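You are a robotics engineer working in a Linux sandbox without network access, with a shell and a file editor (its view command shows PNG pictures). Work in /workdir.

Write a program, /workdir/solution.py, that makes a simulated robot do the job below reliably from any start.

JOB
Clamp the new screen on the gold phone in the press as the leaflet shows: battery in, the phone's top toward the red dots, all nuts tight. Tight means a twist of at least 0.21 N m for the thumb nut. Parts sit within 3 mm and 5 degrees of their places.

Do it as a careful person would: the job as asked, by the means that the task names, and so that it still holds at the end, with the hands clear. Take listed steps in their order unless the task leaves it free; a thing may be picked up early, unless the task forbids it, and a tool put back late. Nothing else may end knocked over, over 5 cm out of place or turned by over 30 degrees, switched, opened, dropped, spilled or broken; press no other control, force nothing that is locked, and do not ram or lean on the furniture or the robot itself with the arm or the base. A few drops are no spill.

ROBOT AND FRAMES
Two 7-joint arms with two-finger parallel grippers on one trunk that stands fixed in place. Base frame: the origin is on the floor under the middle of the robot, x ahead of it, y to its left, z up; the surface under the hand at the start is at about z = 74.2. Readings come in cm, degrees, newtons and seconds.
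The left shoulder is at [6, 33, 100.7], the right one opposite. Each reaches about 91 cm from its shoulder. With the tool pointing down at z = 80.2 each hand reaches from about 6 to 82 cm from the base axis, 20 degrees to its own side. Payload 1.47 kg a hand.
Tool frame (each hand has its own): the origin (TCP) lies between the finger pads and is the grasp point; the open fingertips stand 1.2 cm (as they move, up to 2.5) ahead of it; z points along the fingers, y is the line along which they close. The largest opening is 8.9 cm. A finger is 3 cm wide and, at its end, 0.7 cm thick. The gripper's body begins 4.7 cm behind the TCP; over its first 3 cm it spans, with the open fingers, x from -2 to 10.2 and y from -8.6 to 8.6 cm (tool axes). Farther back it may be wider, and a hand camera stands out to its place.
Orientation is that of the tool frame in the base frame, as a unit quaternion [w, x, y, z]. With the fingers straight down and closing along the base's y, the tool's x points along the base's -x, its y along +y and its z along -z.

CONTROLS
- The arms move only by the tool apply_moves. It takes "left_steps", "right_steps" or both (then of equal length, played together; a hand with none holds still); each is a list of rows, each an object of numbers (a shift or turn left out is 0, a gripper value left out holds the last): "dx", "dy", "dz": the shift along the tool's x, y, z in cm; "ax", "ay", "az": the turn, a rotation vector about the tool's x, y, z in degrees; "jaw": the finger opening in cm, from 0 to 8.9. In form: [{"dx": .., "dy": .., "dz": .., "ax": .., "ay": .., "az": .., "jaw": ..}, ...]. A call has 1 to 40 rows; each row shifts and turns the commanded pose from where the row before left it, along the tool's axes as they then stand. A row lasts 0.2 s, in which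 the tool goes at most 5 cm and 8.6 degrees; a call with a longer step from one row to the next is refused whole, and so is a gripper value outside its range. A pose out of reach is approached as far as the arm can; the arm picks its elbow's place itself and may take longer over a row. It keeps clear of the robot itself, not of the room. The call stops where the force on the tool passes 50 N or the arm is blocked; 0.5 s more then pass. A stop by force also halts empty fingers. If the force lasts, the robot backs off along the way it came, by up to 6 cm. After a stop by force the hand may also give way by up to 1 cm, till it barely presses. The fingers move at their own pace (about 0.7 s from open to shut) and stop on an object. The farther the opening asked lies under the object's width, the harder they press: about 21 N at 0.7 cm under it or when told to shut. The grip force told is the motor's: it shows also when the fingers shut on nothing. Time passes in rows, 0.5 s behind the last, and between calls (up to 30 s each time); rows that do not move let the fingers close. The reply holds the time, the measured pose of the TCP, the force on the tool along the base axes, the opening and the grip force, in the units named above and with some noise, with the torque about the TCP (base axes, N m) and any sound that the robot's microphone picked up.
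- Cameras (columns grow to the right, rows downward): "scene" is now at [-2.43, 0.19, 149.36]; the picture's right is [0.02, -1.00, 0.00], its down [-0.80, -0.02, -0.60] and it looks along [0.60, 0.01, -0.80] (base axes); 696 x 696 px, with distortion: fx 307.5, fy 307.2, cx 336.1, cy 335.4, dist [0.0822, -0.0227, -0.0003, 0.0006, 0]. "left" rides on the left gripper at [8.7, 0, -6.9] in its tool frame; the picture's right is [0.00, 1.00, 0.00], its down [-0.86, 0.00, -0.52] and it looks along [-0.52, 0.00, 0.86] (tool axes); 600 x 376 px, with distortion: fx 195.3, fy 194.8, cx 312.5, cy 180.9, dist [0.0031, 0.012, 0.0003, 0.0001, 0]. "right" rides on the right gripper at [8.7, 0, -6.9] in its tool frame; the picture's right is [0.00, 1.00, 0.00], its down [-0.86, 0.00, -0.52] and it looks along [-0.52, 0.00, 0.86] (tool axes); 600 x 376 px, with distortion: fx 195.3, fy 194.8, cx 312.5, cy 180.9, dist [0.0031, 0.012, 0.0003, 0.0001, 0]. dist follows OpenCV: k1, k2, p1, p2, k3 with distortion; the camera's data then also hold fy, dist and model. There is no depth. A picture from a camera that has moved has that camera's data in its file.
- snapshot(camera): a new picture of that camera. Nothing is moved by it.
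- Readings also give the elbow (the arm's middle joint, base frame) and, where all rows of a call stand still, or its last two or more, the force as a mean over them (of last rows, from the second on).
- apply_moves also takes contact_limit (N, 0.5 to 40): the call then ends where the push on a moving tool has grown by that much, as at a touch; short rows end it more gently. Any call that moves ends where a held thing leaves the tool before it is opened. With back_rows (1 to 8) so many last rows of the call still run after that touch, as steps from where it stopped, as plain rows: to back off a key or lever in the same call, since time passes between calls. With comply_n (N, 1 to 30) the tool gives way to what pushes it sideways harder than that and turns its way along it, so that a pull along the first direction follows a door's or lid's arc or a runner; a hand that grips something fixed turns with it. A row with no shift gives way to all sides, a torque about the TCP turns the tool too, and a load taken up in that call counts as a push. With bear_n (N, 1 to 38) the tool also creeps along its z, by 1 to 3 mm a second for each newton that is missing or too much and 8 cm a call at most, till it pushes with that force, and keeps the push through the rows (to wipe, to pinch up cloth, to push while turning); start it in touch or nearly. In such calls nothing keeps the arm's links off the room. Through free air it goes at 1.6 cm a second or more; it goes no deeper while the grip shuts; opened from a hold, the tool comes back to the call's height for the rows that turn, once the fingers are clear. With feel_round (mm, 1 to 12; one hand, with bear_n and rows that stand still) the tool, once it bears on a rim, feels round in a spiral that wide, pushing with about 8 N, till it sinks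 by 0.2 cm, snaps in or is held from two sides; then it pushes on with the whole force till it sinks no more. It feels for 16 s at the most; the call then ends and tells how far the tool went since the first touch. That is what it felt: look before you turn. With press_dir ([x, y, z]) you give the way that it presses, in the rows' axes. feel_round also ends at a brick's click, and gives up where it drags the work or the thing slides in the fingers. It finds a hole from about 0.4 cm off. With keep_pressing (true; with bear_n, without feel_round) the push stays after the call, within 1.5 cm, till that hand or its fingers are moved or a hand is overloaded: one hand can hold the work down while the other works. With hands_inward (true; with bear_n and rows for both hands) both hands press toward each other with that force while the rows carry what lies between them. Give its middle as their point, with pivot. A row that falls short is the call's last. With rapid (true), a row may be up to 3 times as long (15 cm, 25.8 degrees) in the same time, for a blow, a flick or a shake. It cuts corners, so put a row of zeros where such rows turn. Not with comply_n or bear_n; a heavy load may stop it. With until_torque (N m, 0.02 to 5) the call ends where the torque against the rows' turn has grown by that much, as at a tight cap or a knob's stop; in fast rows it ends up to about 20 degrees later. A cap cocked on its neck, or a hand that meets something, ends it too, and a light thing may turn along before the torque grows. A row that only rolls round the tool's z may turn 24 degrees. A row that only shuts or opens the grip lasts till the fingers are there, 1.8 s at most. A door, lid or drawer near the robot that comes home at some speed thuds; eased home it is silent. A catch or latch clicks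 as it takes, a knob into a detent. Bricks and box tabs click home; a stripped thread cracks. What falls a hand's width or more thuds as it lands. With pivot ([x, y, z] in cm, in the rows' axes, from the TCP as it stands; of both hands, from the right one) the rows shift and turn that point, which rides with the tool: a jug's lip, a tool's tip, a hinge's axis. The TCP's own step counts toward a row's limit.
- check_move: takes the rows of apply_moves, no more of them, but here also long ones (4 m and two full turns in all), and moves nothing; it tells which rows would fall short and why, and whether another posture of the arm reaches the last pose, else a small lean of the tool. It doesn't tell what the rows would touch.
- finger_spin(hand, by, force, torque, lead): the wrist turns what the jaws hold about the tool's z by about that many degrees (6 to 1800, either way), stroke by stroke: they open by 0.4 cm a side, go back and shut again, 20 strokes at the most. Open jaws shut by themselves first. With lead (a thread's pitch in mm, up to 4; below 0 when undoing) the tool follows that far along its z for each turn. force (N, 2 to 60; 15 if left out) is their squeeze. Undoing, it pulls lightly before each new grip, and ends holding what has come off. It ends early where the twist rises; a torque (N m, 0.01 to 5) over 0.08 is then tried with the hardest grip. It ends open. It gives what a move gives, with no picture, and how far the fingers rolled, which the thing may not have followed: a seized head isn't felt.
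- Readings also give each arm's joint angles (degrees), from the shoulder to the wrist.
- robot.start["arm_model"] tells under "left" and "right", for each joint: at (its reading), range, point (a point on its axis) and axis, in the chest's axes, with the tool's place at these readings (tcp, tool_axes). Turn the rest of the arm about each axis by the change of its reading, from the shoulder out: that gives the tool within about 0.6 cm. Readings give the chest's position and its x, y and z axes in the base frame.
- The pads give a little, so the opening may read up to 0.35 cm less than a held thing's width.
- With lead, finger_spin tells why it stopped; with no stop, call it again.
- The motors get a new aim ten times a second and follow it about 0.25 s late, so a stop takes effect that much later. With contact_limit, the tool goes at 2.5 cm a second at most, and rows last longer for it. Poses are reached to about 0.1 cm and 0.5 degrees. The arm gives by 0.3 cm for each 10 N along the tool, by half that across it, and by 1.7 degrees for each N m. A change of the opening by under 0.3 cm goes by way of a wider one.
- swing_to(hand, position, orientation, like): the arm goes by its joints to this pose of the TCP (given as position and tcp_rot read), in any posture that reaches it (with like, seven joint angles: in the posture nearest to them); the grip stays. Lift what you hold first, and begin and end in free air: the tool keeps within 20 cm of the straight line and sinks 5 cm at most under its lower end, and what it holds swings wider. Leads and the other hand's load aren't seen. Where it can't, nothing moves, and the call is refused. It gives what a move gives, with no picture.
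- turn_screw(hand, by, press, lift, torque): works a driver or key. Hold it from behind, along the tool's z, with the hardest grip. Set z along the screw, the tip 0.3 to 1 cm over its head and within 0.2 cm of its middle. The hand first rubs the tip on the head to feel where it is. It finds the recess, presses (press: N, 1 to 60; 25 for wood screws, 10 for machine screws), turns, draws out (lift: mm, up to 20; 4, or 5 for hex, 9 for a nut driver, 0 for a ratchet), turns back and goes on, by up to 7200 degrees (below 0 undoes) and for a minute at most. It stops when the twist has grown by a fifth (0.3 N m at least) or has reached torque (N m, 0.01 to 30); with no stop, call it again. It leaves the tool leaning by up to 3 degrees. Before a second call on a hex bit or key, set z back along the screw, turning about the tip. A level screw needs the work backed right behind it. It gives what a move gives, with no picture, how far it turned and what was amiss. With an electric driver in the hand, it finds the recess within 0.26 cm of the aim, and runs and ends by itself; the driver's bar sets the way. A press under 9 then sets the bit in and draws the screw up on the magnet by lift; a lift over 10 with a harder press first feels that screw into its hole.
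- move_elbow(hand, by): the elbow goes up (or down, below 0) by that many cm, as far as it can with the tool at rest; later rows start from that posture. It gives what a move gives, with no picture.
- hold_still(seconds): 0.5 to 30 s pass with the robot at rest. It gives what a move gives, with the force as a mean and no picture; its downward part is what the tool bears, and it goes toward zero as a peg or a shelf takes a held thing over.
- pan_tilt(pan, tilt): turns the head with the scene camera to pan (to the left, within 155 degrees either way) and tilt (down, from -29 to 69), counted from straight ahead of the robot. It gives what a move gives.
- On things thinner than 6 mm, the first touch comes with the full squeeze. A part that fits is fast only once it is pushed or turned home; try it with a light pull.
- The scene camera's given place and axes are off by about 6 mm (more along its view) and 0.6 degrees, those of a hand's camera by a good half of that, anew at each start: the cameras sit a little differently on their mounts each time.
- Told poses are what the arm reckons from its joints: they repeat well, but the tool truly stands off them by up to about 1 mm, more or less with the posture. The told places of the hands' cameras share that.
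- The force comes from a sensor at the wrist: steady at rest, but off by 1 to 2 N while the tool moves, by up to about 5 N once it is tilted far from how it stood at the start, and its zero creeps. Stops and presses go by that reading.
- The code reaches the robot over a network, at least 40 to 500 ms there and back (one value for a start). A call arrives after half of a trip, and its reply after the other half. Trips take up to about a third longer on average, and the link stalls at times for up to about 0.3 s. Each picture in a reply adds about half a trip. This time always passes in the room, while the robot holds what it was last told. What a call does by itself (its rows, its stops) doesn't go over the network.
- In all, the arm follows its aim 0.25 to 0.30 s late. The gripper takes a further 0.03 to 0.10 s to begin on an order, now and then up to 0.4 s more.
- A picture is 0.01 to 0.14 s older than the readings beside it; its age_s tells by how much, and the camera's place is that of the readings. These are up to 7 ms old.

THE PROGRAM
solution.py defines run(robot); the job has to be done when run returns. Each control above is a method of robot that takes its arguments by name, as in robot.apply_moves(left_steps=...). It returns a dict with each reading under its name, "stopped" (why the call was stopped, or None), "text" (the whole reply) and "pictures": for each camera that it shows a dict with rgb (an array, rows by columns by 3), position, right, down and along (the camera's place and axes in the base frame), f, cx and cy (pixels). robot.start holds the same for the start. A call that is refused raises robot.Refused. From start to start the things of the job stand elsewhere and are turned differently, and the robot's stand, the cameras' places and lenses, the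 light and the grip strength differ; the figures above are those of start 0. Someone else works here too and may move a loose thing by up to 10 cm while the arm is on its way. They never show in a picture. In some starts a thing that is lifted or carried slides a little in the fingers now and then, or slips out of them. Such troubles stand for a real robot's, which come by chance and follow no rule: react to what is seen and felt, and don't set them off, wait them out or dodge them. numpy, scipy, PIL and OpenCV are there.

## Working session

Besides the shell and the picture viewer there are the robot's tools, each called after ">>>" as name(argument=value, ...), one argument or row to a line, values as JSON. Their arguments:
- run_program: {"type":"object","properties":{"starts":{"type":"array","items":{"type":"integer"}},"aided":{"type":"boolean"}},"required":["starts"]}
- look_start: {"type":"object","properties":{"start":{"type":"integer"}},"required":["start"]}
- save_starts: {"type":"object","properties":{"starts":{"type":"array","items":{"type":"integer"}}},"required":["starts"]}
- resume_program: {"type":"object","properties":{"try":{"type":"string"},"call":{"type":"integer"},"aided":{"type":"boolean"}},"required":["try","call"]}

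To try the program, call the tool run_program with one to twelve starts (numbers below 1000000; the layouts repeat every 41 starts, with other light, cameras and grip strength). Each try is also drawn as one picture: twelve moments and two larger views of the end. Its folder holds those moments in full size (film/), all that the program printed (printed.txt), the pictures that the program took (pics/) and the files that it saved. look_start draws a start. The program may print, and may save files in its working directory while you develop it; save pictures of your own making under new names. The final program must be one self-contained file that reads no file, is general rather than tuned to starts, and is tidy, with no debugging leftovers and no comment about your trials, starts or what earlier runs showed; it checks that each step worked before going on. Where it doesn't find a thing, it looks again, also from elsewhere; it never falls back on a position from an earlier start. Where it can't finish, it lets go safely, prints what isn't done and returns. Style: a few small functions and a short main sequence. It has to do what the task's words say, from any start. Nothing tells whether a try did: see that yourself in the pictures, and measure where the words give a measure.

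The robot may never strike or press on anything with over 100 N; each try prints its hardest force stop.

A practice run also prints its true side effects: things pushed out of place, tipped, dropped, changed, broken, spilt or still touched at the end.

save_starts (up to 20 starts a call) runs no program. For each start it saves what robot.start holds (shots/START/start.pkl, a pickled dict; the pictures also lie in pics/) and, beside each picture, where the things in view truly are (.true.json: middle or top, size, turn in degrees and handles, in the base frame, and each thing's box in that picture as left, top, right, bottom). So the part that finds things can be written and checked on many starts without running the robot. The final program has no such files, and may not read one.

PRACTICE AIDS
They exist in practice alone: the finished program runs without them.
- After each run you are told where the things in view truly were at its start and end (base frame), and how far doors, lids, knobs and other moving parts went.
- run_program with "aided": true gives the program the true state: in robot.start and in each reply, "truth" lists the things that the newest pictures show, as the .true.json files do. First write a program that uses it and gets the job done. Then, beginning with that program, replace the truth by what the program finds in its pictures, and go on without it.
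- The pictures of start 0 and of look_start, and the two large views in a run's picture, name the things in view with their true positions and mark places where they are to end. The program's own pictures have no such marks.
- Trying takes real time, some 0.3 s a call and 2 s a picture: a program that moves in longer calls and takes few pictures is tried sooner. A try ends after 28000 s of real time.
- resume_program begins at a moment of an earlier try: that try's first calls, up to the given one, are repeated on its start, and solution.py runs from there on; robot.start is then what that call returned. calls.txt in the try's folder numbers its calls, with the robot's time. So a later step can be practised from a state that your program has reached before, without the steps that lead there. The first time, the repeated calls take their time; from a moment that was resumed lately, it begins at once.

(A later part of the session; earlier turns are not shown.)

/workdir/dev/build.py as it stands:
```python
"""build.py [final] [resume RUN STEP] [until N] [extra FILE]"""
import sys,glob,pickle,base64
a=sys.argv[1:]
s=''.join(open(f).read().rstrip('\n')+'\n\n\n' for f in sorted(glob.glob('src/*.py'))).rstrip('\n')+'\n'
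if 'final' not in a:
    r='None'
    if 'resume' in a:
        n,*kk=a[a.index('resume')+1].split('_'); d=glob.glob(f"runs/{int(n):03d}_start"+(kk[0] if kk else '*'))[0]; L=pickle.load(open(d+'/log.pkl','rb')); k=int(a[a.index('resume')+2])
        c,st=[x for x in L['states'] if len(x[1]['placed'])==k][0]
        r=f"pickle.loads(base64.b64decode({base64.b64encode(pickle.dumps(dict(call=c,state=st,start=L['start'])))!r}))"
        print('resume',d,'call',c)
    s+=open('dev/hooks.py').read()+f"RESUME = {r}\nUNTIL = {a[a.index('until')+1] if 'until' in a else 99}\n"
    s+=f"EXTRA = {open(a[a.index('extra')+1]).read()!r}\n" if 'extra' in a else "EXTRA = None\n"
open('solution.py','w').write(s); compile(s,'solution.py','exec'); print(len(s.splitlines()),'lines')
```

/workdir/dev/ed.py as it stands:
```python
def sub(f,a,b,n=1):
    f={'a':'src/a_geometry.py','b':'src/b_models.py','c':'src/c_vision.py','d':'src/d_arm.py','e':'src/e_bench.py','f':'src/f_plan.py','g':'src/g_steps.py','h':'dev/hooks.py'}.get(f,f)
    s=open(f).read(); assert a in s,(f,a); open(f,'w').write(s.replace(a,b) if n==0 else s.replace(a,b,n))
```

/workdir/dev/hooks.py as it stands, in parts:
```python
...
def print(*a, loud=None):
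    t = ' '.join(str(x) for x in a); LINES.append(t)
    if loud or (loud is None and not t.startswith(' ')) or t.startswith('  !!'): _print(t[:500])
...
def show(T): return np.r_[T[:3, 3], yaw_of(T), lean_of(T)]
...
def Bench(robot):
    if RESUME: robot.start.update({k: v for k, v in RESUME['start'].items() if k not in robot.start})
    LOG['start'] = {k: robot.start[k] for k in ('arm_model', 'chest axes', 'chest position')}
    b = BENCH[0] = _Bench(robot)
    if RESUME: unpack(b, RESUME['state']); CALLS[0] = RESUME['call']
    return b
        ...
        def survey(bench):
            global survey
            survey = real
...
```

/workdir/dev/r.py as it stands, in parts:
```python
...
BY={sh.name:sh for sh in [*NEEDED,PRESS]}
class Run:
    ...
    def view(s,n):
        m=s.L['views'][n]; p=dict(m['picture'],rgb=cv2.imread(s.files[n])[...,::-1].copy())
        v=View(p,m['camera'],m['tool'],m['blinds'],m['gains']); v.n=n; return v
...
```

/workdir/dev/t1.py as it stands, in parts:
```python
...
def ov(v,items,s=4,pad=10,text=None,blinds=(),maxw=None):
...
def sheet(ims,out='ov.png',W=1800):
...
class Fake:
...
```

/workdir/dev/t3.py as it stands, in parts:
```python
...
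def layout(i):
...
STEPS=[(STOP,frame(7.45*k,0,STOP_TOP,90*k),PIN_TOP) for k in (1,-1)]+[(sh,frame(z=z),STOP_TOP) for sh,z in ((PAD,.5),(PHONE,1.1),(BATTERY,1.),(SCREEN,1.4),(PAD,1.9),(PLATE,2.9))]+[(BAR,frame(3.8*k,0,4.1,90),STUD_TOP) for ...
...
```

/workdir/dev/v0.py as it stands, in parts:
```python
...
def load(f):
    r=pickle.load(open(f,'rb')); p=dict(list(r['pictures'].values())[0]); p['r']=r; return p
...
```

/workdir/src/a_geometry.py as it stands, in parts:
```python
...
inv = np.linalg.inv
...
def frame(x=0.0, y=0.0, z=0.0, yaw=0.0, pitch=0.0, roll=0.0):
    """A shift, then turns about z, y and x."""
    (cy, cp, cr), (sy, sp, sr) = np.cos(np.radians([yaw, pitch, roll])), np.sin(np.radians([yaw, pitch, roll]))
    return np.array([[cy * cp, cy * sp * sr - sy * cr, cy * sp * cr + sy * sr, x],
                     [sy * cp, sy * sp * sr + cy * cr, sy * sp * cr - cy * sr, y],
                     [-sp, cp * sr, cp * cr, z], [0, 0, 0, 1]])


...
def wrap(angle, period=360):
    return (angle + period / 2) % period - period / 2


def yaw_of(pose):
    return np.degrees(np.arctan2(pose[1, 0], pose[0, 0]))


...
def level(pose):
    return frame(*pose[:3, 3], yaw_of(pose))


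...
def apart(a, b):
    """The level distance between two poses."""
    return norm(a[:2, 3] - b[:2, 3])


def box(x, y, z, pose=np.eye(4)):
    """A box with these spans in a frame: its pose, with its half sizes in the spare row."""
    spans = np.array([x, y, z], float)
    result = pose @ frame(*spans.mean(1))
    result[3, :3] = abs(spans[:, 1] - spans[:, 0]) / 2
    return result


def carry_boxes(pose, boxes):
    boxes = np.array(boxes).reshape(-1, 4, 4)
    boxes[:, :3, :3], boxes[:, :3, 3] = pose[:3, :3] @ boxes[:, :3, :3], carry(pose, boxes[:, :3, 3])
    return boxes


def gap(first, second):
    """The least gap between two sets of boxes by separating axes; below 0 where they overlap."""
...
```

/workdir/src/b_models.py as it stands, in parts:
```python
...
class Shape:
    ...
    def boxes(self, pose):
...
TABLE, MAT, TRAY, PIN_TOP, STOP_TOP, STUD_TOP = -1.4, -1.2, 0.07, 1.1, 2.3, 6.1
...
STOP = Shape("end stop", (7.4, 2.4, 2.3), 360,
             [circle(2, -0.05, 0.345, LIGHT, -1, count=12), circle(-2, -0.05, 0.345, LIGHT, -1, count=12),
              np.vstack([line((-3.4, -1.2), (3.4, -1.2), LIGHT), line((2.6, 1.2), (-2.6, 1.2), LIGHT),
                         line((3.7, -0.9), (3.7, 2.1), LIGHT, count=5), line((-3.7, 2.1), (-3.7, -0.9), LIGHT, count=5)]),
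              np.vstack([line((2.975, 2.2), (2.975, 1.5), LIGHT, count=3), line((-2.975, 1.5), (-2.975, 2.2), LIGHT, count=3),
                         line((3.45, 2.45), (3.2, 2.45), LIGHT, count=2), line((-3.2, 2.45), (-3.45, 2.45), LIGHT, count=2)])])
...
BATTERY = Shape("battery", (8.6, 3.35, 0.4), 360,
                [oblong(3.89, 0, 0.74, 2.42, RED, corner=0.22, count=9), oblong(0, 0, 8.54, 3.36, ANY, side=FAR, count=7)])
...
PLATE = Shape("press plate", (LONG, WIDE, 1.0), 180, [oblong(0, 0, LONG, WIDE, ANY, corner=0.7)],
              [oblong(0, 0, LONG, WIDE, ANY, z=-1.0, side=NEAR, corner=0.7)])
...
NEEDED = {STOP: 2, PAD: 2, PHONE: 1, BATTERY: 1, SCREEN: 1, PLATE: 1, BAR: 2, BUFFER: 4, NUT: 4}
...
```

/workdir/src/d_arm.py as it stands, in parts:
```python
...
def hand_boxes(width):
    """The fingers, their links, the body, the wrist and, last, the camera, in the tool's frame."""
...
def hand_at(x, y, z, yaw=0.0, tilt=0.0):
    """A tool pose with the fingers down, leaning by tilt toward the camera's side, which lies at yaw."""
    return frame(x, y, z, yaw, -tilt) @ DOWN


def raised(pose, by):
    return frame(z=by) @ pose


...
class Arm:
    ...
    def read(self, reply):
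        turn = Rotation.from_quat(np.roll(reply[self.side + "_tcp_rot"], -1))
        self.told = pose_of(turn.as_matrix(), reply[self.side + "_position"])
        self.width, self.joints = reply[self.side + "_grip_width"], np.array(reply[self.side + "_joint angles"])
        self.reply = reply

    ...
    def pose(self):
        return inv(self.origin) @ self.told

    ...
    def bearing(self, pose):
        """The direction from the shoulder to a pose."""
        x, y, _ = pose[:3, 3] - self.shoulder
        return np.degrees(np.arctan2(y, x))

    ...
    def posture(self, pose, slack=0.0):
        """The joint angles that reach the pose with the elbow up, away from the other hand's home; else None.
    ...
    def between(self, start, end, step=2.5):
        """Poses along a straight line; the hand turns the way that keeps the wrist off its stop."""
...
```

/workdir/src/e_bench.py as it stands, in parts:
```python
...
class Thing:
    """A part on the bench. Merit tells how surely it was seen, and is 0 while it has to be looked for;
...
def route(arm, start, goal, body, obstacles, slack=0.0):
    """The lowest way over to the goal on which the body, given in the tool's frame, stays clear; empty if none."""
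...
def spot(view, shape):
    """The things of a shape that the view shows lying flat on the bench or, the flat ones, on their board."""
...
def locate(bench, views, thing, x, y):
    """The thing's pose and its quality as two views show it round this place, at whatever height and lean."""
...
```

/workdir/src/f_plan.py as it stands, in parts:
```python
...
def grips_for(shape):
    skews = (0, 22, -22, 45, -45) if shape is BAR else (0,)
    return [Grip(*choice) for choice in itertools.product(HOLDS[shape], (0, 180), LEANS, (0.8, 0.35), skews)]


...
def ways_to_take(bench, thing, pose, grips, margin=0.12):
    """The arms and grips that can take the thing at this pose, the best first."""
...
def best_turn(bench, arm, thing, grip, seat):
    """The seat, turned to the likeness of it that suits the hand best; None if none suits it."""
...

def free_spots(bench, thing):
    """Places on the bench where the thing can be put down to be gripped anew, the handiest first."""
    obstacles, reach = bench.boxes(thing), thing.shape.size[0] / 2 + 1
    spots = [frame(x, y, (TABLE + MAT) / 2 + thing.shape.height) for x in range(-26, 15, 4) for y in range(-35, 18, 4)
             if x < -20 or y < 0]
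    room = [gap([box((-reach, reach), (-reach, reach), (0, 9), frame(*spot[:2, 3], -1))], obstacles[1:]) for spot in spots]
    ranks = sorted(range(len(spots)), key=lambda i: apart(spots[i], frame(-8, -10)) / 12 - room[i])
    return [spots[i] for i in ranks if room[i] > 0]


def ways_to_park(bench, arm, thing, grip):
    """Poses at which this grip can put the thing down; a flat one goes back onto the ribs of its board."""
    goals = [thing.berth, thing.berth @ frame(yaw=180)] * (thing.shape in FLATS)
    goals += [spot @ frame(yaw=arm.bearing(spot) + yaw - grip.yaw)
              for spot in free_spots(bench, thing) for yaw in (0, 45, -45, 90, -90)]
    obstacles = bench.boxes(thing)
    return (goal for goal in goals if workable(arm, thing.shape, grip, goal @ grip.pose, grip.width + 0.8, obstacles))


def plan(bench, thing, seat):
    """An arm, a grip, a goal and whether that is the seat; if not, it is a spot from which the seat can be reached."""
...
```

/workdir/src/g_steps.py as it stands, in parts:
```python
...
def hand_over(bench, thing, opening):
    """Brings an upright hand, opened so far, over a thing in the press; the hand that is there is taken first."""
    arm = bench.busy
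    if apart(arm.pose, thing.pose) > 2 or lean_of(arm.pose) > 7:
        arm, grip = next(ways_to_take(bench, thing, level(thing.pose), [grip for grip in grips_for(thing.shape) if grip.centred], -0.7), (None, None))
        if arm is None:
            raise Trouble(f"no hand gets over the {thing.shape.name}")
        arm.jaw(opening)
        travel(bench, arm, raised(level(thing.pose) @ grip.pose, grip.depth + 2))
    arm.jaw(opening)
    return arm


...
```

```bash
cd /workdir && cat > /tmp/d.py <<'E'
exec(open('dev/t3.py').read().split("if __name__")[0])
b=layout(6)
for t in b.loose: print(t.shape.name,show(t.pose)[:4])
shape,seat,g=STEPS[0]
th=min([t for t in b.loose if t.shape is shape],key=lambda t:apart(t.pose,seat))
print([tuple(s[:2,3]) for s in free_spots(b,th)][:12])
for arm,grip in itertools.islice(ways_to_take(b,th,th.pose,grips_for(STOP)),4):
    print(arm.side,grip.yaw,grip.tilt,grip.width,best_turn(b,arm,th,grip,seat) is not None)
    print([show(g)[[0,1,3]].round(0).tolist() for g in itertools.islice(ways_to_park(b,arm,th,grip),20)])
for arm in b.arms:
  for grip in grips_for(STOP):
    if grip.centred and grip.opening-grip.width>1: print(arm.side,grip.yaw,best_turn(b,arm,th,grip,seat) is not None)
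E
python /tmp/d.py; grep -n "plan" runs/018_start6/log.txt | head -4
```

```text
end stop [ -8.12 -35.03   1.05 -87.  ]
end stop [  2.88 -38.88   1.05 -21.  ]
silicone pad [-17.1   13.9    0.45   7.  ]
silicone pad [-1.2  15.7   0.55  7.  ]
phone [-18.1  22.8   0.6   7. ]
battery [-19.1  31.8   0.4   7. ]
screen [-2.2  24.7   0.35  7.  ]
press plate [-3.3 33.6  1.1  7. ]
clamp bar [   6.9  -13.2   -0.  -125. ]
clamp bar [ -31.5  -15.5   -0.2 -109. ]
rubber buffer [-18.1  -5.9  -0.4 112. ]
rubber buffer [ -2.3 -19.1  -0.2 138. ]
rubber buffer [ -16.8  -24.3   -0.4 -127. ]
rubber buffer [-15.7 -13.   -0.4 142. ]
thumb nut [  7.7  -27.3    0.25 165.  ]
thumb nut [ -0.2  -25.4    0.25  33.  ]
thumb nut [ -4.  -12.    0.2   0. ]
[(np.float64(-10.0), np.float64(-35.0)), (np.float64(-14.0), np.float64(-35.0)), (np.float64(-18.0), np.float64(-35.0)), (np.float64(-26.0), np.float64(-31.0)), (np.float64(-22.0), np.float64(-35.0)), (np.float64(-26.0), np.float64(1.0)), (np.float64(-26.0), np.float64(-35.0)), (np.float64(-26.0), np.float64(-3.0)), (np.float64(-10.0), np.float64(-23.0)), (np.float64(-26.0), np.float64(-27.0)), (np.float64(-10.0), np.float64(-19.0)), (np.float64(-10.0), np.float64(-27.0))]
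right 180 0 2.4 False
[[-10.0, -35.0, -162.0], [-10.0, -35.0, -117.0], [-10.0, -35.0, 153.0], [-10.0, -35.0, -72.0], [-14.0, -35.0, -161.0], [-14.0, -35.0, -116.0], [-14.0, -35.0, 154.0], [-14.0, -35.0, -71.0], [-14.0, -35.0, 109.0], [-18.0, -35.0, -159.0], [-18.0, -35.0, -114.0], [-18.0, -35.0, 156.0], [-18.0, -35.0, -69.0], [-18.0, -35.0, 111.0], [-26.0, -31.0, -147.0], [-26.0, -31.0, -102.0], [-26.0, -31.0, 168.0], [-26.0, -31.0, -57.0], [-26.0, -31.0, 123.0], [-22.0, -35.0, -156.0]]
right 90 0 7.4 False
[[-10.0, -35.0, -72.0], [-10.0, -35.0, -27.0], [-10.0, -35.0, -117.0], [-10.0, -35.0, 18.0], [-14.0, -35.0, -71.0], [-14.0, -35.0, -26.0], [-14.0, -35.0, -116.0], [-14.0, -35.0, 19.0], [-14.0, -35.0, -161.0], [-18.0, -35.0, -69.0], [-18.0, -35.0, -24.0], [-18.0, -35.0, -114.0], [-18.0, -35.0, 21.0], [-18.0, -35.0, -159.0], [-26.0, -31.0, -57.0], [-26.0, -31.0, -12.0], [-26.0, -31.0, -102.0], [-26.0, -31.0, 33.0], [-26.0, -31.0, -147.0], [-22.0, -35.0, -66.0]]
right 180 0 2.4 False
[[-10.0, -35.0, -162.0], [-10.0, -35.0, -117.0], [-10.0, -35.0, 153.0], [-10.0, -35.0, -72.0], [-14.0, -35.0, -161.0], [-14.0, -35.0, -116.0], [-14.0, -35.0, 154.0], [-14.0, -35.0, -71.0], [-18.0, -35.0, -159.0], [-18.0, -35.0, -114.0], [-18.0, -35.0, 156.0], [-18.0, -35.0, -69.0], [-18.0, -35.0, 111.0], [-26.0, -31.0, -147.0], [-26.0, -31.0, -102.0], [-26.0, -31.0, 168.0], [-26.0, -31.0, -57.0], [-26.0, -31.0, 123.0], [-22.0, -35.0, -156.0], [-22.0, -35.0, -111.0]]
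right 180 0 2.4 False
[[-10.0, -35.0, -162.0], [-10.0, -35.0, -117.0], [-10.0, -35.0, 153.0], [-10.0, -35.0, -72.0], [-14.0, -35.0, -161.0], [-14.0, -35.0, -116.0], [-14.0, -35.0, 154.0], [-14.0, -35.0, -71.0], [-14.0, -35.0, 109.0], [-18.0, -35.0, -159.0], [-18.0, -35.0, -114.0], [-18.0, -35.0, 156.0], [-18.0, -35.0, -69.0], [-18.0, -35.0, 111.0], [-26.0, -31.0, -147.0], [-26.0, -31.0, -102.0], [-26.0, -31.0, 168.0], [-26.0, -31.0, -57.0], [-26.0, -31.0, 123.0], [-22.0, -35.0, -156.0]]
left 0 True
left 180 True
left 90 False
left 270 True
right 0 False
right 180 False
right 90 False
right 270 False
67:  plan end stop [ -5.51 -33.6    1.02  93.34] right yaw 0 tilt 0 open 4.0 -> [-20.    4.    0.9  58.1] False
87:  plan end stop [-20.02   3.97   0.95  58.1 ] left yaw 0 tilt 0 open 4.0 -> [ 7.45  0.    2.3  90.  ] True
114:  plan end stop [  4.7  -36.43   1.02 158.95] right yaw 180 tilt 0 open 4.0 -> [ -7.45   0.     2.3  -90.  ] True
143:  plan silicone pad [ 0.2  17.05  0.61  6.6 ] left yaw 0 tilt 0 open 7.4399999999999995 -> [0.  0.  0.5 0. ] True
```

```bash
cd /workdir && python - <<'E'
exec(open('dev/ed.py').read())
s=open('src/f_plan.py').read()
a=s.index('def free_spots'); b=s.index('def ways_to_park')
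s=s[:a]+'''def free_spots(bench, thing):
    """Places on the bench where the thing can be put down to be gripped anew; roomy ones that both hands reach first."""
    def room(spot):
        return gap([box((-reach, reach), (-reach, reach), (0, 9), frame(*spot[:2, 3], -1))], obstacles)

    def cost(spot):
        reached = sum(arm.posture(hand_at(*spot[:2, 3], 2, arm.bearing(spot))) is not None for arm in bench.arms)
        return apart(spot, frame(-8, -10)) / 12 - room(spot) - 3 * reached

    obstacles, reach = bench.boxes(thing)[1:], thing.shape.size[0] / 2 + 1
    spots = [frame(x, y, (TABLE + MAT) / 2 + thing.shape.height)
             for x in range(-26, 15, 4) for y in range(-35, 18, 4) if x < -16 or y < 0]
    return sorted((spot for spot in spots if room(spot) > 0), key=cost)


'''+s[b:]
open('src/f_plan.py','w').write(s)
sub('g','''        arm, grip = next(ways_to_take(bench, thing, level(thing.pose), [grip for grip in grips_for(thing.shape) if grip.centred], -0.7), (None, None))
''','''        grips = [grip for grip in grips_for(thing.shape) if grip.centred]
        arm, grip = next(ways_to_take(bench, thing, level(thing.pose), grips, -0.7), (None, None))
''')
E
cat > /tmp/d.py <<'E'
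exec(open('dev/t3.py').read().split("if __name__")[0])
exec(open('dev/r.py').read().split('\n',2)[2])
R=Run('18_9'); st=[x for x in R.L['states']][-1][1]
b=Bench(Fake(9))
for a,(o,m,g) in zip(b.arms,st['arms']): a.origin=o
b.loose=[Thing(BY[n],p,m) for n,p,m in st['loose']]; b.placed=[Thing(BY[n],p,m) for n,p,m in st['placed']]
th=[t for t in b.loose if t.shape is STOP][0]; print(show(th.pose),show(b.right.origin))
t0=time.time(); arm,grip,goal,d=plan(b,th,STEPS[1][1]); print(arm.side,grip.tilt,grip.yaw,show(goal),d,time.time()-t0)
E
(timeout 500 python /tmp/d.py &  timeout 500 python dev/t3.py 6 5 12 19; wait)
```

```text
6 [59.4 15.8] 16 sto:r0>l0 sto:r0o pad:l0 pho:l0 bat:l0 scr:l0 pad:l0 pla:l0 bar:l0 bar:r0 buf:l0 buf:r0 buf:l0 buf:r0>l0 nut:l0 nut:r0 nut:r0>l0
5 [62.7 -0.1] 10 sto:r8 sto:r0 pad:l0 pho:l0 bat:l0 scr:l0 pad:l0 pla:l0 bar:r0 bar:r0 buf:l0 buf:r16 buf:r24>r0 buf:r0 nut:r8>l0 nut:r0 nut:r0
12 [57.6  9.2] 5 sto:l0 sto:r0 pad:l0 pho:l0 bat:l0 scr:l0 pad:l0 pla:l0 bar:r0 bar:r8 buf:l0 buf:l0 buf:r0 buf:r40>r0 nut:l0 nut:r0 nut:r0
19 [58.2  3.2] 6 sto:r0 sto:r0 pad:l0 pho:l0 bat:l0 scr:l0 pad:l0 pla:l0 bar:r0 bar:r0 buf:r0 buf:r0 buf:r48>r0 buf:r0 nut:r0o>r0 nut:r0 nut:l8>r0
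[ 28.93 -30.6    0.99  48.65   0.  ] [58.13  4.57 75.45 -0.06  0.  ]Traceback (most recent call last):
  File "/tmp/d.py", line 8, in <module>
    t0=time.time(); arm,grip,goal,d=plan(b,th,STEPS[1][1]); print(arm.side,grip.tilt,grip.yaw,show(goal),d,time.time()-t0)
                                    ~~~~^^^^^^^^^^^^^^^^^^
  File "src/f_plan.py", line 123, in plan
    raise Trouble(f"no grip reaches the {thing.shape.name}")
Trouble: no grip reaches the end stop
```

```bash
cd /workdir && sed -i '$d' /tmp/d.py && cat >> /tmp/d.py <<'E'
arm=b.right; ob=b.boxes(th); pose=level(th.pose)
for t in b.loose:
    if apart(t.pose,th.pose)<20: print(t.shape.name,show(t.pose))
for g in grips_for(STOP):
    if g.opening-g.width<1 or g.tilt<0: continue
    tool=pose@g.start
    gs=[[gap(carry_boxes(raised(tool,h),[hb]),[o]) for hb in hand_boxes(g.opening) for o in ob] for h in (0,2.5,5)]
    gs=np.array(gs); k=gs.min(0).argmin()
    ps=[arm.posture(raised(tool,h),s) is not None for s in (0,.6,1.2) for h in (0,5)]
    if any(ps) or abs(wrap(yaw_of(tool)))<60: print(g.yaw,g.tilt,round(yaw_of(tool)),gs.min(1),divmod(k,len(ob)),np.array(ps).astype(int))
E
python /tmp/d.py; python dev/r.py 18_9 calls 30 70 | tail -3 | cut -c1-150; grep -n "stock" runs/018_start9/log.txt | head -20; cat shots/9/pics/000_scene.true.json | python -c "
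import json,sys
for t in json.load(sys.stdin)['things']: print(t['name'],t['centre'],t.get('yaw'),t.get('size'))"
```

```text
[ 28.93 -30.6    0.99  48.65   0.  ] [58.13  4.57 75.45 -0.06  0.  ]
end stop [ 28.93 -30.6    0.99  48.65   0.  ]
clamp bar [ 12.4  -23.18  -0.06 -66.49   0.  ]
rubber buffer [ 11.09 -36.47  -0.32  -0.     0.  ]
rubber buffer [ 19.65 -27.84  -0.34  -0.     0.  ]
0 0 49 [-1.36 -1.36 -1.36] (np.int64(11), np.int64(1)) [0 0 0 0 0 0]
0 0 49 [-2.03 -2.03 -2.03] (np.int64(11), np.int64(1)) [0 0 0 0 0 0]
0 0 49 [-0.68 -0.68 -0.68] (np.int64(11), np.int64(1)) [0 0 0 0 0 0]
0 8 49 [-0.74 -0.74 -0.74] (np.int64(11), np.int64(1)) [0 0 0 0 0 0]
0 16 49 [0.12 0.12 0.12] (np.int64(11), np.int64(1)) [0 0 0 0 0 0]
0 24 49 [1.41 1.41 1.41] (np.int64(11), np.int64(1)) [0 0 0 0 0 0]
0 32 49 [1.57 2.81 2.81] (np.int64(4), np.int64(0)) [0 0 0 0 0 0]
0 40 49 [1.57 3.   3.  ] (np.int64(0), np.int64(0)) [1 1 1 1 1 1]
0 48 49 [-0.34  1.52  3.  ] (np.int64(10), np.int64(4)) [1 1 1 1 1 1]
270 0 -41 [0.35 0.35 0.35] (np.int64(7), np.int64(1)) [0 0 0 0 0 0]
270 0 -41 [0.88 0.94 0.94] (np.int64(10), np.int64(1)) [0 0 0 0 0 0]
270 0 -41 [-0.25 -0.25 -0.25] (np.int64(7), np.int64(1)) [0 0 0 0 0 0]
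270 8 -41 [-0.37 -0.28 -0.28] (np.int64(9), np.int64(1)) [0 0 0 0 0 0]
270 16 -41 [-0.99 -0.96 -0.96] (np.int64(9), np.int64(1)) [0 0 0 0 0 0]
270 24 -41 [-1.85 -1.85 -1.85] (np.int64(7), np.int64(1)) [0 0 0 0 0 0]
270 32 -41 [-2.69 -2.69 -2.69] (np.int64(7), np.int64(1)) [0 0 0 0 0 0]
270 40 -41 [-3.44 -3.44 -3.44] (np.int64(7), np.int64(1)) [0 1 1 1 1 1]
270 48 -41 [-4.1  -4.1  -3.79] (np.int64(7), np.int64(1)) [1 1 1 1 1 1]
#67 t140 r insert/travel [ 7.54  0.02  4.97 89.58  0.36] w2.41 g27.6 F[0.7, -0.2, 0.1] T[0.03, 0.07, 0.0]
#69 t141 r insert/align/move [ 7.34 -0.09  4.7  90.39  0.26] w2.41 g27.3 F[-0.2, -0.2, -0.1] T[0.03, -0.03, -0.01]
#70 t142 r insert/align/move [ 7.48 -0.07  4.76 89.9   0.26] w2.41 g27.5 F[0.2, -0.3, -0.5] T[0.06, 0.03, 0.0]
48:    stock battery [-13.9   33.48   0.42  13.06] 0.95
49:    stock clamp bar [ 12.4  -23.18  -0.06 -66.49] 0.93
50:    stock clamp bar [11.56 -8.06 -0.08 76.05] 0.9
51:    stock end stop [  4.06 -23.66   1.05  51.19] 0.98
52:    stock end stop [ 28.93 -30.6    0.99  48.65] 0.96
53:    stock phone [-11.98  24.68   0.6   12.98] 0.68
54:    stock press plate [-6.68  0.41  1.26 89.85] 0.28
55:    stock rubber buffer [ 11.09 -36.47  -0.32  -0.  ] 0.86
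56:    stock rubber buffer [ 19.65 -27.84  -0.34  -0.  ] 0.86
57:    stock rubber buffer [-20.6    2.02  -0.32   0.  ] 0.84
58:    stock rubber buffer [-16.48  -5.08  -0.33  -0.  ] 0.7
59:    stock screen [ 3.64 28.24  0.36 12.66] 0.93
60:    stock silicone pad [ 5.62 19.43  0.63 12.67] 0.87
61:    stock silicone pad [-10.07  16.04   0.53  12.78] 0.8
62:    stock thumb nut [  4.79 -10.57   0.23  -0.  ] 0.97
63:    stock thumb nut [-12.3  -27.25   0.22  -0.  ] 0.96
64:    stock thumb nut [ -9.87 -11.93   0.23   0.  ] 0.96
65:    stock thumb nut [  5.24 -33.57   0.24   0.  ] 0.96
end stop [86.5, -25.6, 75.1] -131.0 [7.4, 3.7, 2.3]
end stop [61.6, -18.7, 75.3] -129.0 [7.4, 3.7, 2.3]
silicone pad [47.9, 20.5, 75.7] -77.0 [5.8, 12.4, 0.5]
silicone pad [63.5, 24.0, 75.7] -77.0 [5.8, 12.4, 0.5]
open phone [46.0, 29.2, 75.7] -77.0 [5.8, 12.4, 0.6]
flat battery pack [44.0, 38.0, 75.6] -77.0 [3.4, 8.6, 0.4]
new screen [61.6, 32.8, 75.6] -77.0 [5.8, 12.4, 0.3]
press plate [59.6, 41.5, 76.0] -77.0 [5.8, 12.4, 1.0]
clamp bar [69.5, -3.5, 74.8] 76.0 [12.2, 2.0, 1.2]
clamp bar [70.4, -18.6, 74.8] 113.0 [12.2, 2.0, 1.2]
rubber buffer [37.4, 6.4, 74.5] -131.0 [1.9, 1.9, 1.0]
rubber buffer [69.1, -31.9, 74.7] 39.0 [1.9, 1.9, 1.0]
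rubber buffer [41.5, -0.7, 74.5] 143.0 [1.9, 1.9, 1.0]
rubber buffer [77.5, -23.3, 74.7] -9.0 [1.9, 1.9, 1.0]
thumb nut [63.2, -29.0, 74.9] 116.0 [2.8, 2.8, 1.5]
thumb nut [62.8, -6.1, 74.9] 47.0 [2.8, 2.8, 1.5]
```

View /workdir/shots/9/pics/000_scene.png

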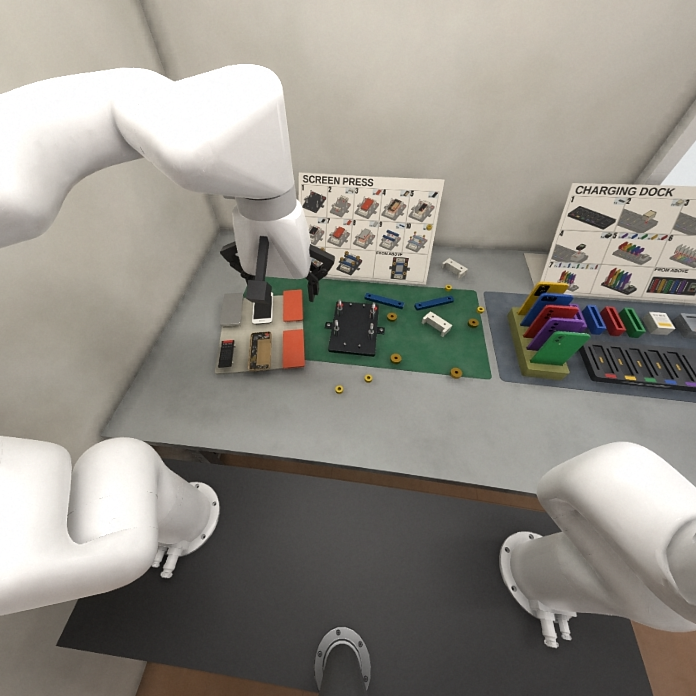

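```bash
cd /workdir && head -n -9 /tmp/d.py > /tmp/d2.py && cat >> /tmp/d2.py <<'E'
arm=b.right; ob=b.boxes(th); pose=level(th.pose)
for m in (.12,-.3,-.7): print(m,[(a.side,g.yaw,g.tilt) for a,g in ways_to_take(b,th,pose,grips_for(STOP),m)])
g=[g for g in grips_for(STOP) if g.yaw==0 and g.tilt==40][0]; tool=pose@g.start
body=hand_boxes(g.opening)+STOP.boxes(inv(g.pose))
for sl in (0,.6,1.2): print(sl,len(route(arm,raised(tool,2),arm.home,body,ob,sl)))
for h in (4,9.5,18,27):
  for st in ([raised(tool,h-tool[2,3]),arm.home],[raised(tool,h-tool[2,3]),frame(-10)@raised(tool,h-tool[2,3]),arm.home]):
    ps=[p for a,c in zip(st,st[1:]) for p in arm.between(a,c)]
    print(h,''.join(str(int(arm.posture(p,.6) is not None)) for p in [st[0]]+ps),min(gap(carry_boxes(p,body),ob) for p in ps))
print([show(x)[[0,1,3]].round(0).tolist() for x in itertools.islice(ways_to_park(b,arm,th,g),20)])
E
python /tmp/d2.py
```

```text
[ 28.93 -30.6    0.99  48.65   0.  ] [58.13  4.57 75.45 -0.06  0.  ]
0.12 [('right', 0, 40), ('right', 0, 40)]
-0.3 [('right', 0, 40), ('right', 0, 40)]
-0.7 [('right', 0, 40), ('right', 0, 48), ('right', 0, 40), ('right', 0, 48)]
0 25
0.6 25
1.2 25
4 111111111111111111111111 2.4302096378438445
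4 111111111111111111111111 -0.5882188117805001
9.5 11111111111111111111111 3.0
9.5 11111111111111111111111 3.0
18 1111111111111111111111 3.0
18 1111111111111111111111 3.0
27 0111111111111111111111 3.0
27 0111111111111111111111 3.0
[[-2.0, -23.0, 16.0], [-2.0, -23.0, 61.0], [-2.0, -23.0, -29.0], [-2.0, -23.0, 106.0], [-2.0, -23.0, -74.0], [-22.0, -15.0, 37.0], [-22.0, -15.0, 82.0], [-22.0, -15.0, -8.0], [-22.0, -15.0, 127.0], [-22.0, -15.0, -53.0], [-22.0, -19.0, 77.0], [-22.0, -19.0, -13.0], [-22.0, -19.0, 122.0], [-22.0, -19.0, -58.0], [-26.0, -11.0, 46.0], [-26.0, -11.0, 91.0], [-26.0, -11.0, 1.0], [-26.0, -11.0, 136.0], [-26.0, -11.0, -44.0], [-26.0, -7.0, 50.0]]
```

```bash
cd /workdir && cat > dev/t6.py <<'E'
"""survey on logged views"""
exec(open('dev/r.py').read().split("if __name__")[0])
for n in sys.argv[1:]:
    R=Run(n); vs=[k for k,m in R.L['views'].items() if m['who'] in('look_over','survey')][:8]
    b=Bench(Fake(0)); views=iter([R.view(k) for k in vs]); t0=time.time()
    def look_over(*a): return next(views)
    survey(b)
    print(n,vs,round(time.time()-t0),len(b.loose),'missing',[sh.name for sh in NEEDED if sum(t.shape is sh for t in b.loose)<NEEDED[sh]],
          'plate',[show(t.pose)[[0,1,3]].round(0) for t in b.loose if t.shape is PLATE],'low',[(t.shape.name,round(t.merit,2)) for t in b.loose if t.merit<.6],flush=True)
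E
(python dev/t6.py 18_2 18_3 18_5 18_6 & python dev/t6.py 18_9 18_12 18_15 18_19; wait)
```

```text
18_9 [40, 42, 44, 46, 48, 50, 52, 55] 21 18 missing [] plate [array([ 2., 37., 13.])] low []
18_2 [40, 42, 44, 46, 48, 50, 52, 55] 23 18 missing [] plate [array([ 9., 33., -9.])] low [('rubber buffer', np.float64(0.56)), ('rubber buffer', np.float64(0.51)), ('rubber buffer', np.float64(0.49)), ('rubber buffer', np.float64(0.44))]
18_12 [40, 42, 44, 46, 48, 50, 52, 55] 21 18 missing [] plate [array([ 2., 33., 10.])] low []
18_3 [40, 42, 44, 46, 48, 50, 52, 55] 21 18 missing [] plate [array([13., 34., -2.])] low []
18_15 [40, 42, 44, 46, 48, 50, 52, 55] 20 18 missing [] plate [array([ 6., 32.,  2.])] low [('phone', np.float64(0.59))]
18_5 [40, 42, 44, 46, 48, 50, 52, 55] 22 18 missing [] plate [array([-0., 36., 12.])] low []
18_19 [40, 42, 44, 46, 48, 50, 52, 55] 21 18 missing [] plate [array([  8.,  29., -19.])] low [('rubber buffer', np.float64(0.57))]
18_6 [40, 42, 44, 46, 48, 50, 52, 55] 20 18 missing [] plate [array([-2., 35.,  7.])] low []
```

```bash
cd /workdir && cat > /tmp/d.py <<'E'
exec(open('dev/r.py').read().split("if __name__")[0])
R=Run('18_19'); print([(k,m['who']) for k,m in R.L['views'].items() if k>195][:12])
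st=R.L['states'][-1][1]; b=Bench(Fake(19))
b.loose=[Thing(BY[n],p,m) for n,p,m in st['loose']]; b.placed=[Thing(BY[n],p,m) for n,p,m in st['placed']]
th=[t for t in b.loose if t.shape is BATTERY][0]; print(show(th.pose)); th.merit=0
for pair in ((202,205),(205,208),(202,208)):
    vs=[R.view(k) for k in pair]; t0=time.time(); print([show(v.tool)[:3] for v in vs])
    pose,q=locate(b,vs,th,*th.pose[:2,3]); print(show(pose),q,time.time()-t0)
sheet([ov(v,[(BATTERY,pose)],maxw=700,pad=40) for v in vs])
R=Run('18_2')
E
python /tmp/d.py
```

```text
[(202, 'recover'), (205, 'take'), (208, 'take'), (214, 'recover'), (217, 'take'), (220, 'take'), (227, 'recover'), (230, 'take'), (233, 'take'), (239, 'recover'), (242, 'take'), (245, 'take')]
[ -3.11  12.5    0.45 -14.54   0.  ]
[array([-8.77, 12.38, 14.07]), array([-3.03, 12.83,  7.62])]
[ -3.14  12.51   0.25 -14.87   7.8 ] 0.9586776859504132 4.223473072052002
[array([-3.03, 12.83,  7.62]), array([-3.25, 12.55,  3.61])]
[ -3.12  12.5    0.29 -14.77   7.92] 0.956140350877193 4.1571173667907715
[array([-8.77, 12.38, 14.07]), array([-3.25, 12.55,  3.61])]
[ -3.15  12.51   0.26 -14.77   7.5 ] 0.9504132231404959 4.29186487197876
```

View /workdir/ov.png

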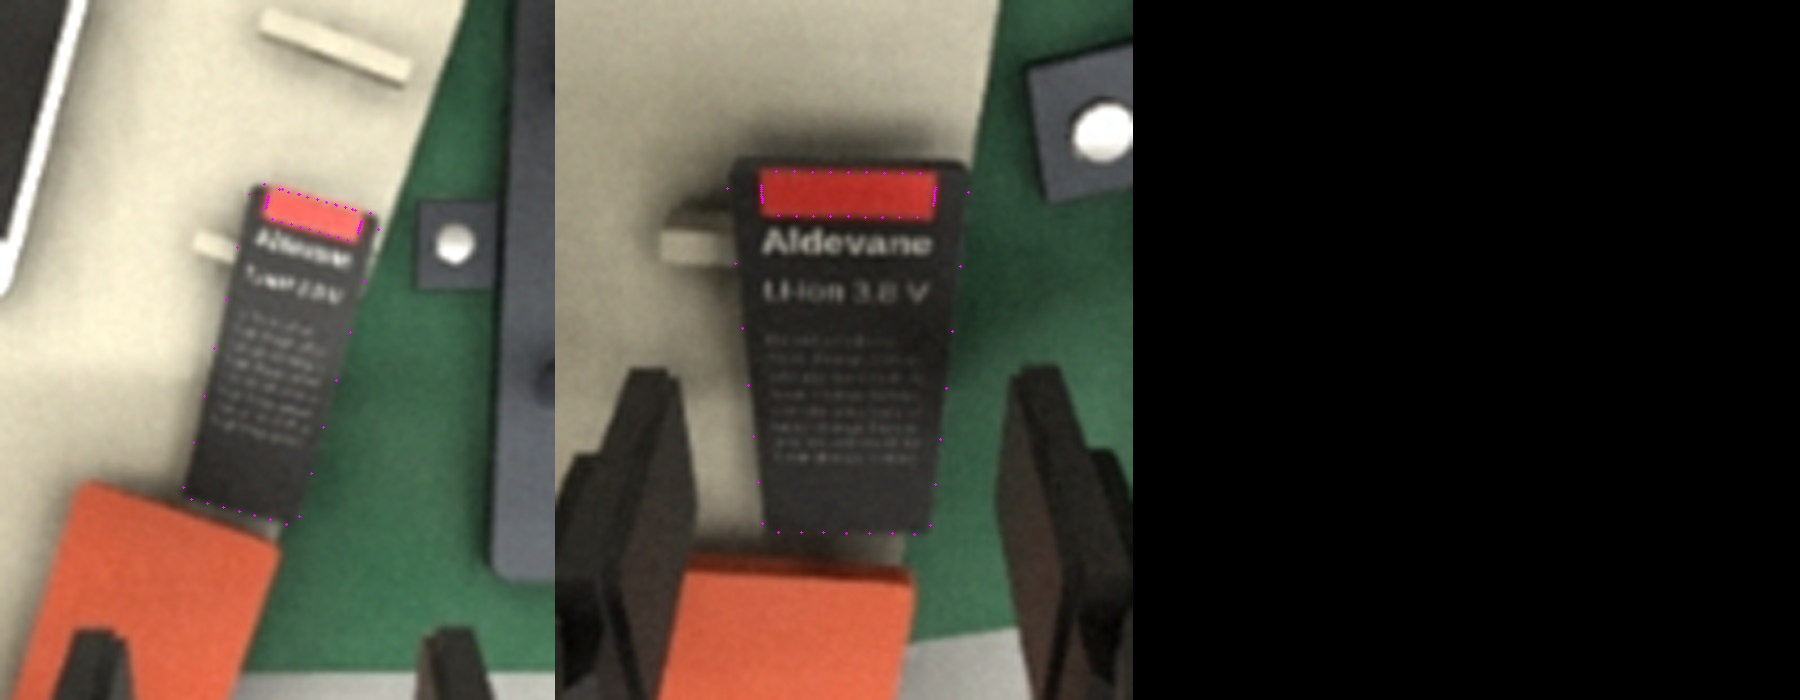

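```bash
cd /workdir && python dev/build.py until 6
```

```text
1327 lines
```

>>> run_program(
  starts=[19],
)

```text
start 19: the program ran to its end; ended at 291 s after 174 calls; force stops 0; side effects: none; picture: runs/019_start19/film.png
truly, at the start (base frame, cm): end stop middle [56.0, -8.5, 75.3], turned -43.0 degrees; end stop middle [61.9, -28.1, 75.3], turned -8.0 degrees; silicone pad middle [45.0, 21.7, 75.7], turned -109.0 degrees; silicone pad middle [60.1, 16.4, 75.7], turned -109.0 degrees; open phone middle [47.9, 30.2, 75.8], turned -109.0 degrees; flat battery pack middle [50.9, 38.7, 75.7], turned -109.0 degrees; new screen middle [63.0, 24.9, 75.6], turned -109.0 degrees; press plate middle [66.0, 33.4, 76.0], turned -109.0 degrees; clamp bar middle [64.7, -15.4, 74.8], turned -88.0 degrees; clamp bar middle [71.6, -17.6, 74.8], turned -92.0 degrees; rubber buffer middle [71.3, -3.8, 74.7], turned -33.0 degrees; rubber buffer middle [58.1, -34.1, 74.7], turned -47.0 degrees; rubber buffer middle [38.5, -2.2, 74.5], turned 18.0 degrees; rubber buffer middle [86.6, -21.8, 74.5], turned 163.0 degrees; thumb nut middle [52.5, -20.3, 74.9], turned -157.0 degrees; thumb nut middle [65.4, -4.4, 74.9], turned 122.0 degrees
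truly, at the end (base frame, cm): end stop middle [64.9, 4.5, 76.5], turned -90.0 degrees; end stop middle [51.2, 4.5, 76.5], turned 90.0 degrees; silicone pad middle [45.0, 21.7, 75.7], turned -109.0 degrees; silicone pad middle [58.0, 4.5, 75.6], turned -90.0 degrees; open phone middle [58.0, 4.5, 76.2], turned -90.0 degrees; new screen middle [58.1, 4.5, 76.7], turned -90.0 degrees; press plate middle [66.0, 33.4, 76.0], turned -109.0 degrees; clamp bar middle [64.7, -15.4, 74.8], turned -88.0 degrees; clamp bar middle [71.6, -17.6, 74.8], turned -92.0 degrees; rubber buffer middle [71.3, -3.8, 74.7], turned -33.0 degrees; rubber buffer middle [58.1, -34.1, 74.7], turned -47.0 degrees; rubber buffer middle [38.5, -2.2, 74.5], turned 18.0 degrees; rubber buffer middle [86.6, -21.8, 74.5], turned 163.0 degrees; thumb nut middle [52.5, -20.3, 74.9], turned -157.0 degrees; thumb nut middle [65.4, -4.4, 74.9], turned 122.0 degrees; thumb nut middle [76.4, -31.5, 74.9], turned 108.0 degrees
The job is not done: until
end call 174 real 405
```

```bash
cd /workdir && awk '/step 4/,/step 5/' runs/019_start19/log.txt | cut -c1-190 | grep -v "take/" | tail -22; python dev/build.py
```

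```text
 == step 4 battery call 128 t 226/175 real 309
  plan battery [ -6.97  34.13   0.46 -18.87] left yaw 0 tilt 0 open 4.95 -> [-0.46 -0.89  1.    0.36] True
    best find_again [131] battery q1.00 [ -6.93  34.19   0.51 -19.31   1.06] d[0.01 0.08 0.05] [ 0.  -1.1 -0.4]
    best find_again [131, 134] battery q0.98 [ -6.94  34.19   0.47 -19.29   0.58] d[-0.   -0.01 -0.03] [0.2 0.5 0. ]
  took 3.4 [-0.04  0.    1.83]
    #140 t246 l insert/travel [-0.38 -0.89  4.49  0.27  0.58] w3.4 g21.3 F[0.4, 0.1, 0.0] T[-0.03, 0.05, 0.02]
    fit in_hand [141] battery q0.91 [-0.42 -0.88  2.72  0.37] d[0.01 0.01 0.06] [0.1 0.4 0.1]
    fit press_in [141] press q0.64 [-0.05 -0.01 -0.05 -0.01] d[-0.05 -0.01 -0.05] [ 0.  0. -0.]
    #142 t247 l insert/align/move [-0.48 -0.89  4.01  0.27  0.16] w3.4 g21.6 F[0.5, 0.1, 0.1] T[-0.01, 0.08, 0.02]
    #143 t248 l insert/drop_in/lower [-0.49 -0.86  3.62  0.27  0.16] w3.4 g21.3 F[0.7, 0.4, 0.1] T[-0.03, 0.08, 0.01] STOP row 5 (left hand): touch
  inserted [-0.49 -0.86  3.62  0.27  0.16]
    #144 t250 l let_go/jaw [-0.49 -0.86  3.61  0.27  0.26] w4.2 g0.0 F[0.5, 0.2, 0.0] T[-0.03, 0.07, 0.01]
    #145 t251 l let_go/move [-0.52 -0.83  5.24  0.27  0.16] w4.2 g0.1 F[0.3, 0.2, 0.0] T[-0.03, 0.04, 0.01]
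    #146 t252 l bed_in/hand_over/jaw [-0.52 -0.84  5.24  0.27  0.26] w0.0 g16.4 F[0.4, 0.2, 0.2] T[-0.02, 0.06, 0.02]
    #147 t253 l bed_in/align/move [-0.46 -0.88  4.65  0.27  0.16] w0.0 g17.5 F[0.4, -0.1, 0.3] T[0.01, 0.05, 0.02]
    #148 t256 l bed_in/lower [-0.48 -0.86  3.48  0.27  0.16] w0.0 g17.0 F[0.8, -0.1, 0.8] T[0.01, 0.11, 0.01] STOP row 11 (left hand): touch
    #149 t257 l bed_in/move [-0.48 -0.87  4.67  0.27  0.16] w0.0 g15.8 F[0.7, -0.2, 0.2] T[0.03, 0.1, 0.01]
    #150 t258 l bed_in/jaw [-0.48 -0.87  4.66  0.27  0.16] w5.04 g0.1 F[0.6, -0.2, 0.1] T[0.03, 0.08, 0.01]
    #151 t259 l check_seat/move [-0.5  -0.92  7.72  0.27  0.16] w5.04 g0.2 F[1.0, 0.1, 0.2] T[-0.02, 0.15, 0.01]
    fit press_in [152] press q0.72 [ 0.01 -0.02 -0.04  0.01] d[ 0.01 -0.02 -0.04] [ 0. -0.  0.]
    fit check_seat [152] battery q0.72 [-0.5  -0.84  0.97 -1.19] d[-0.05  0.07  0.01] [ 0.2 -0.6 -1.6]
 == step 5 screen call 152 t 259/175 real 356
1327 lines
```

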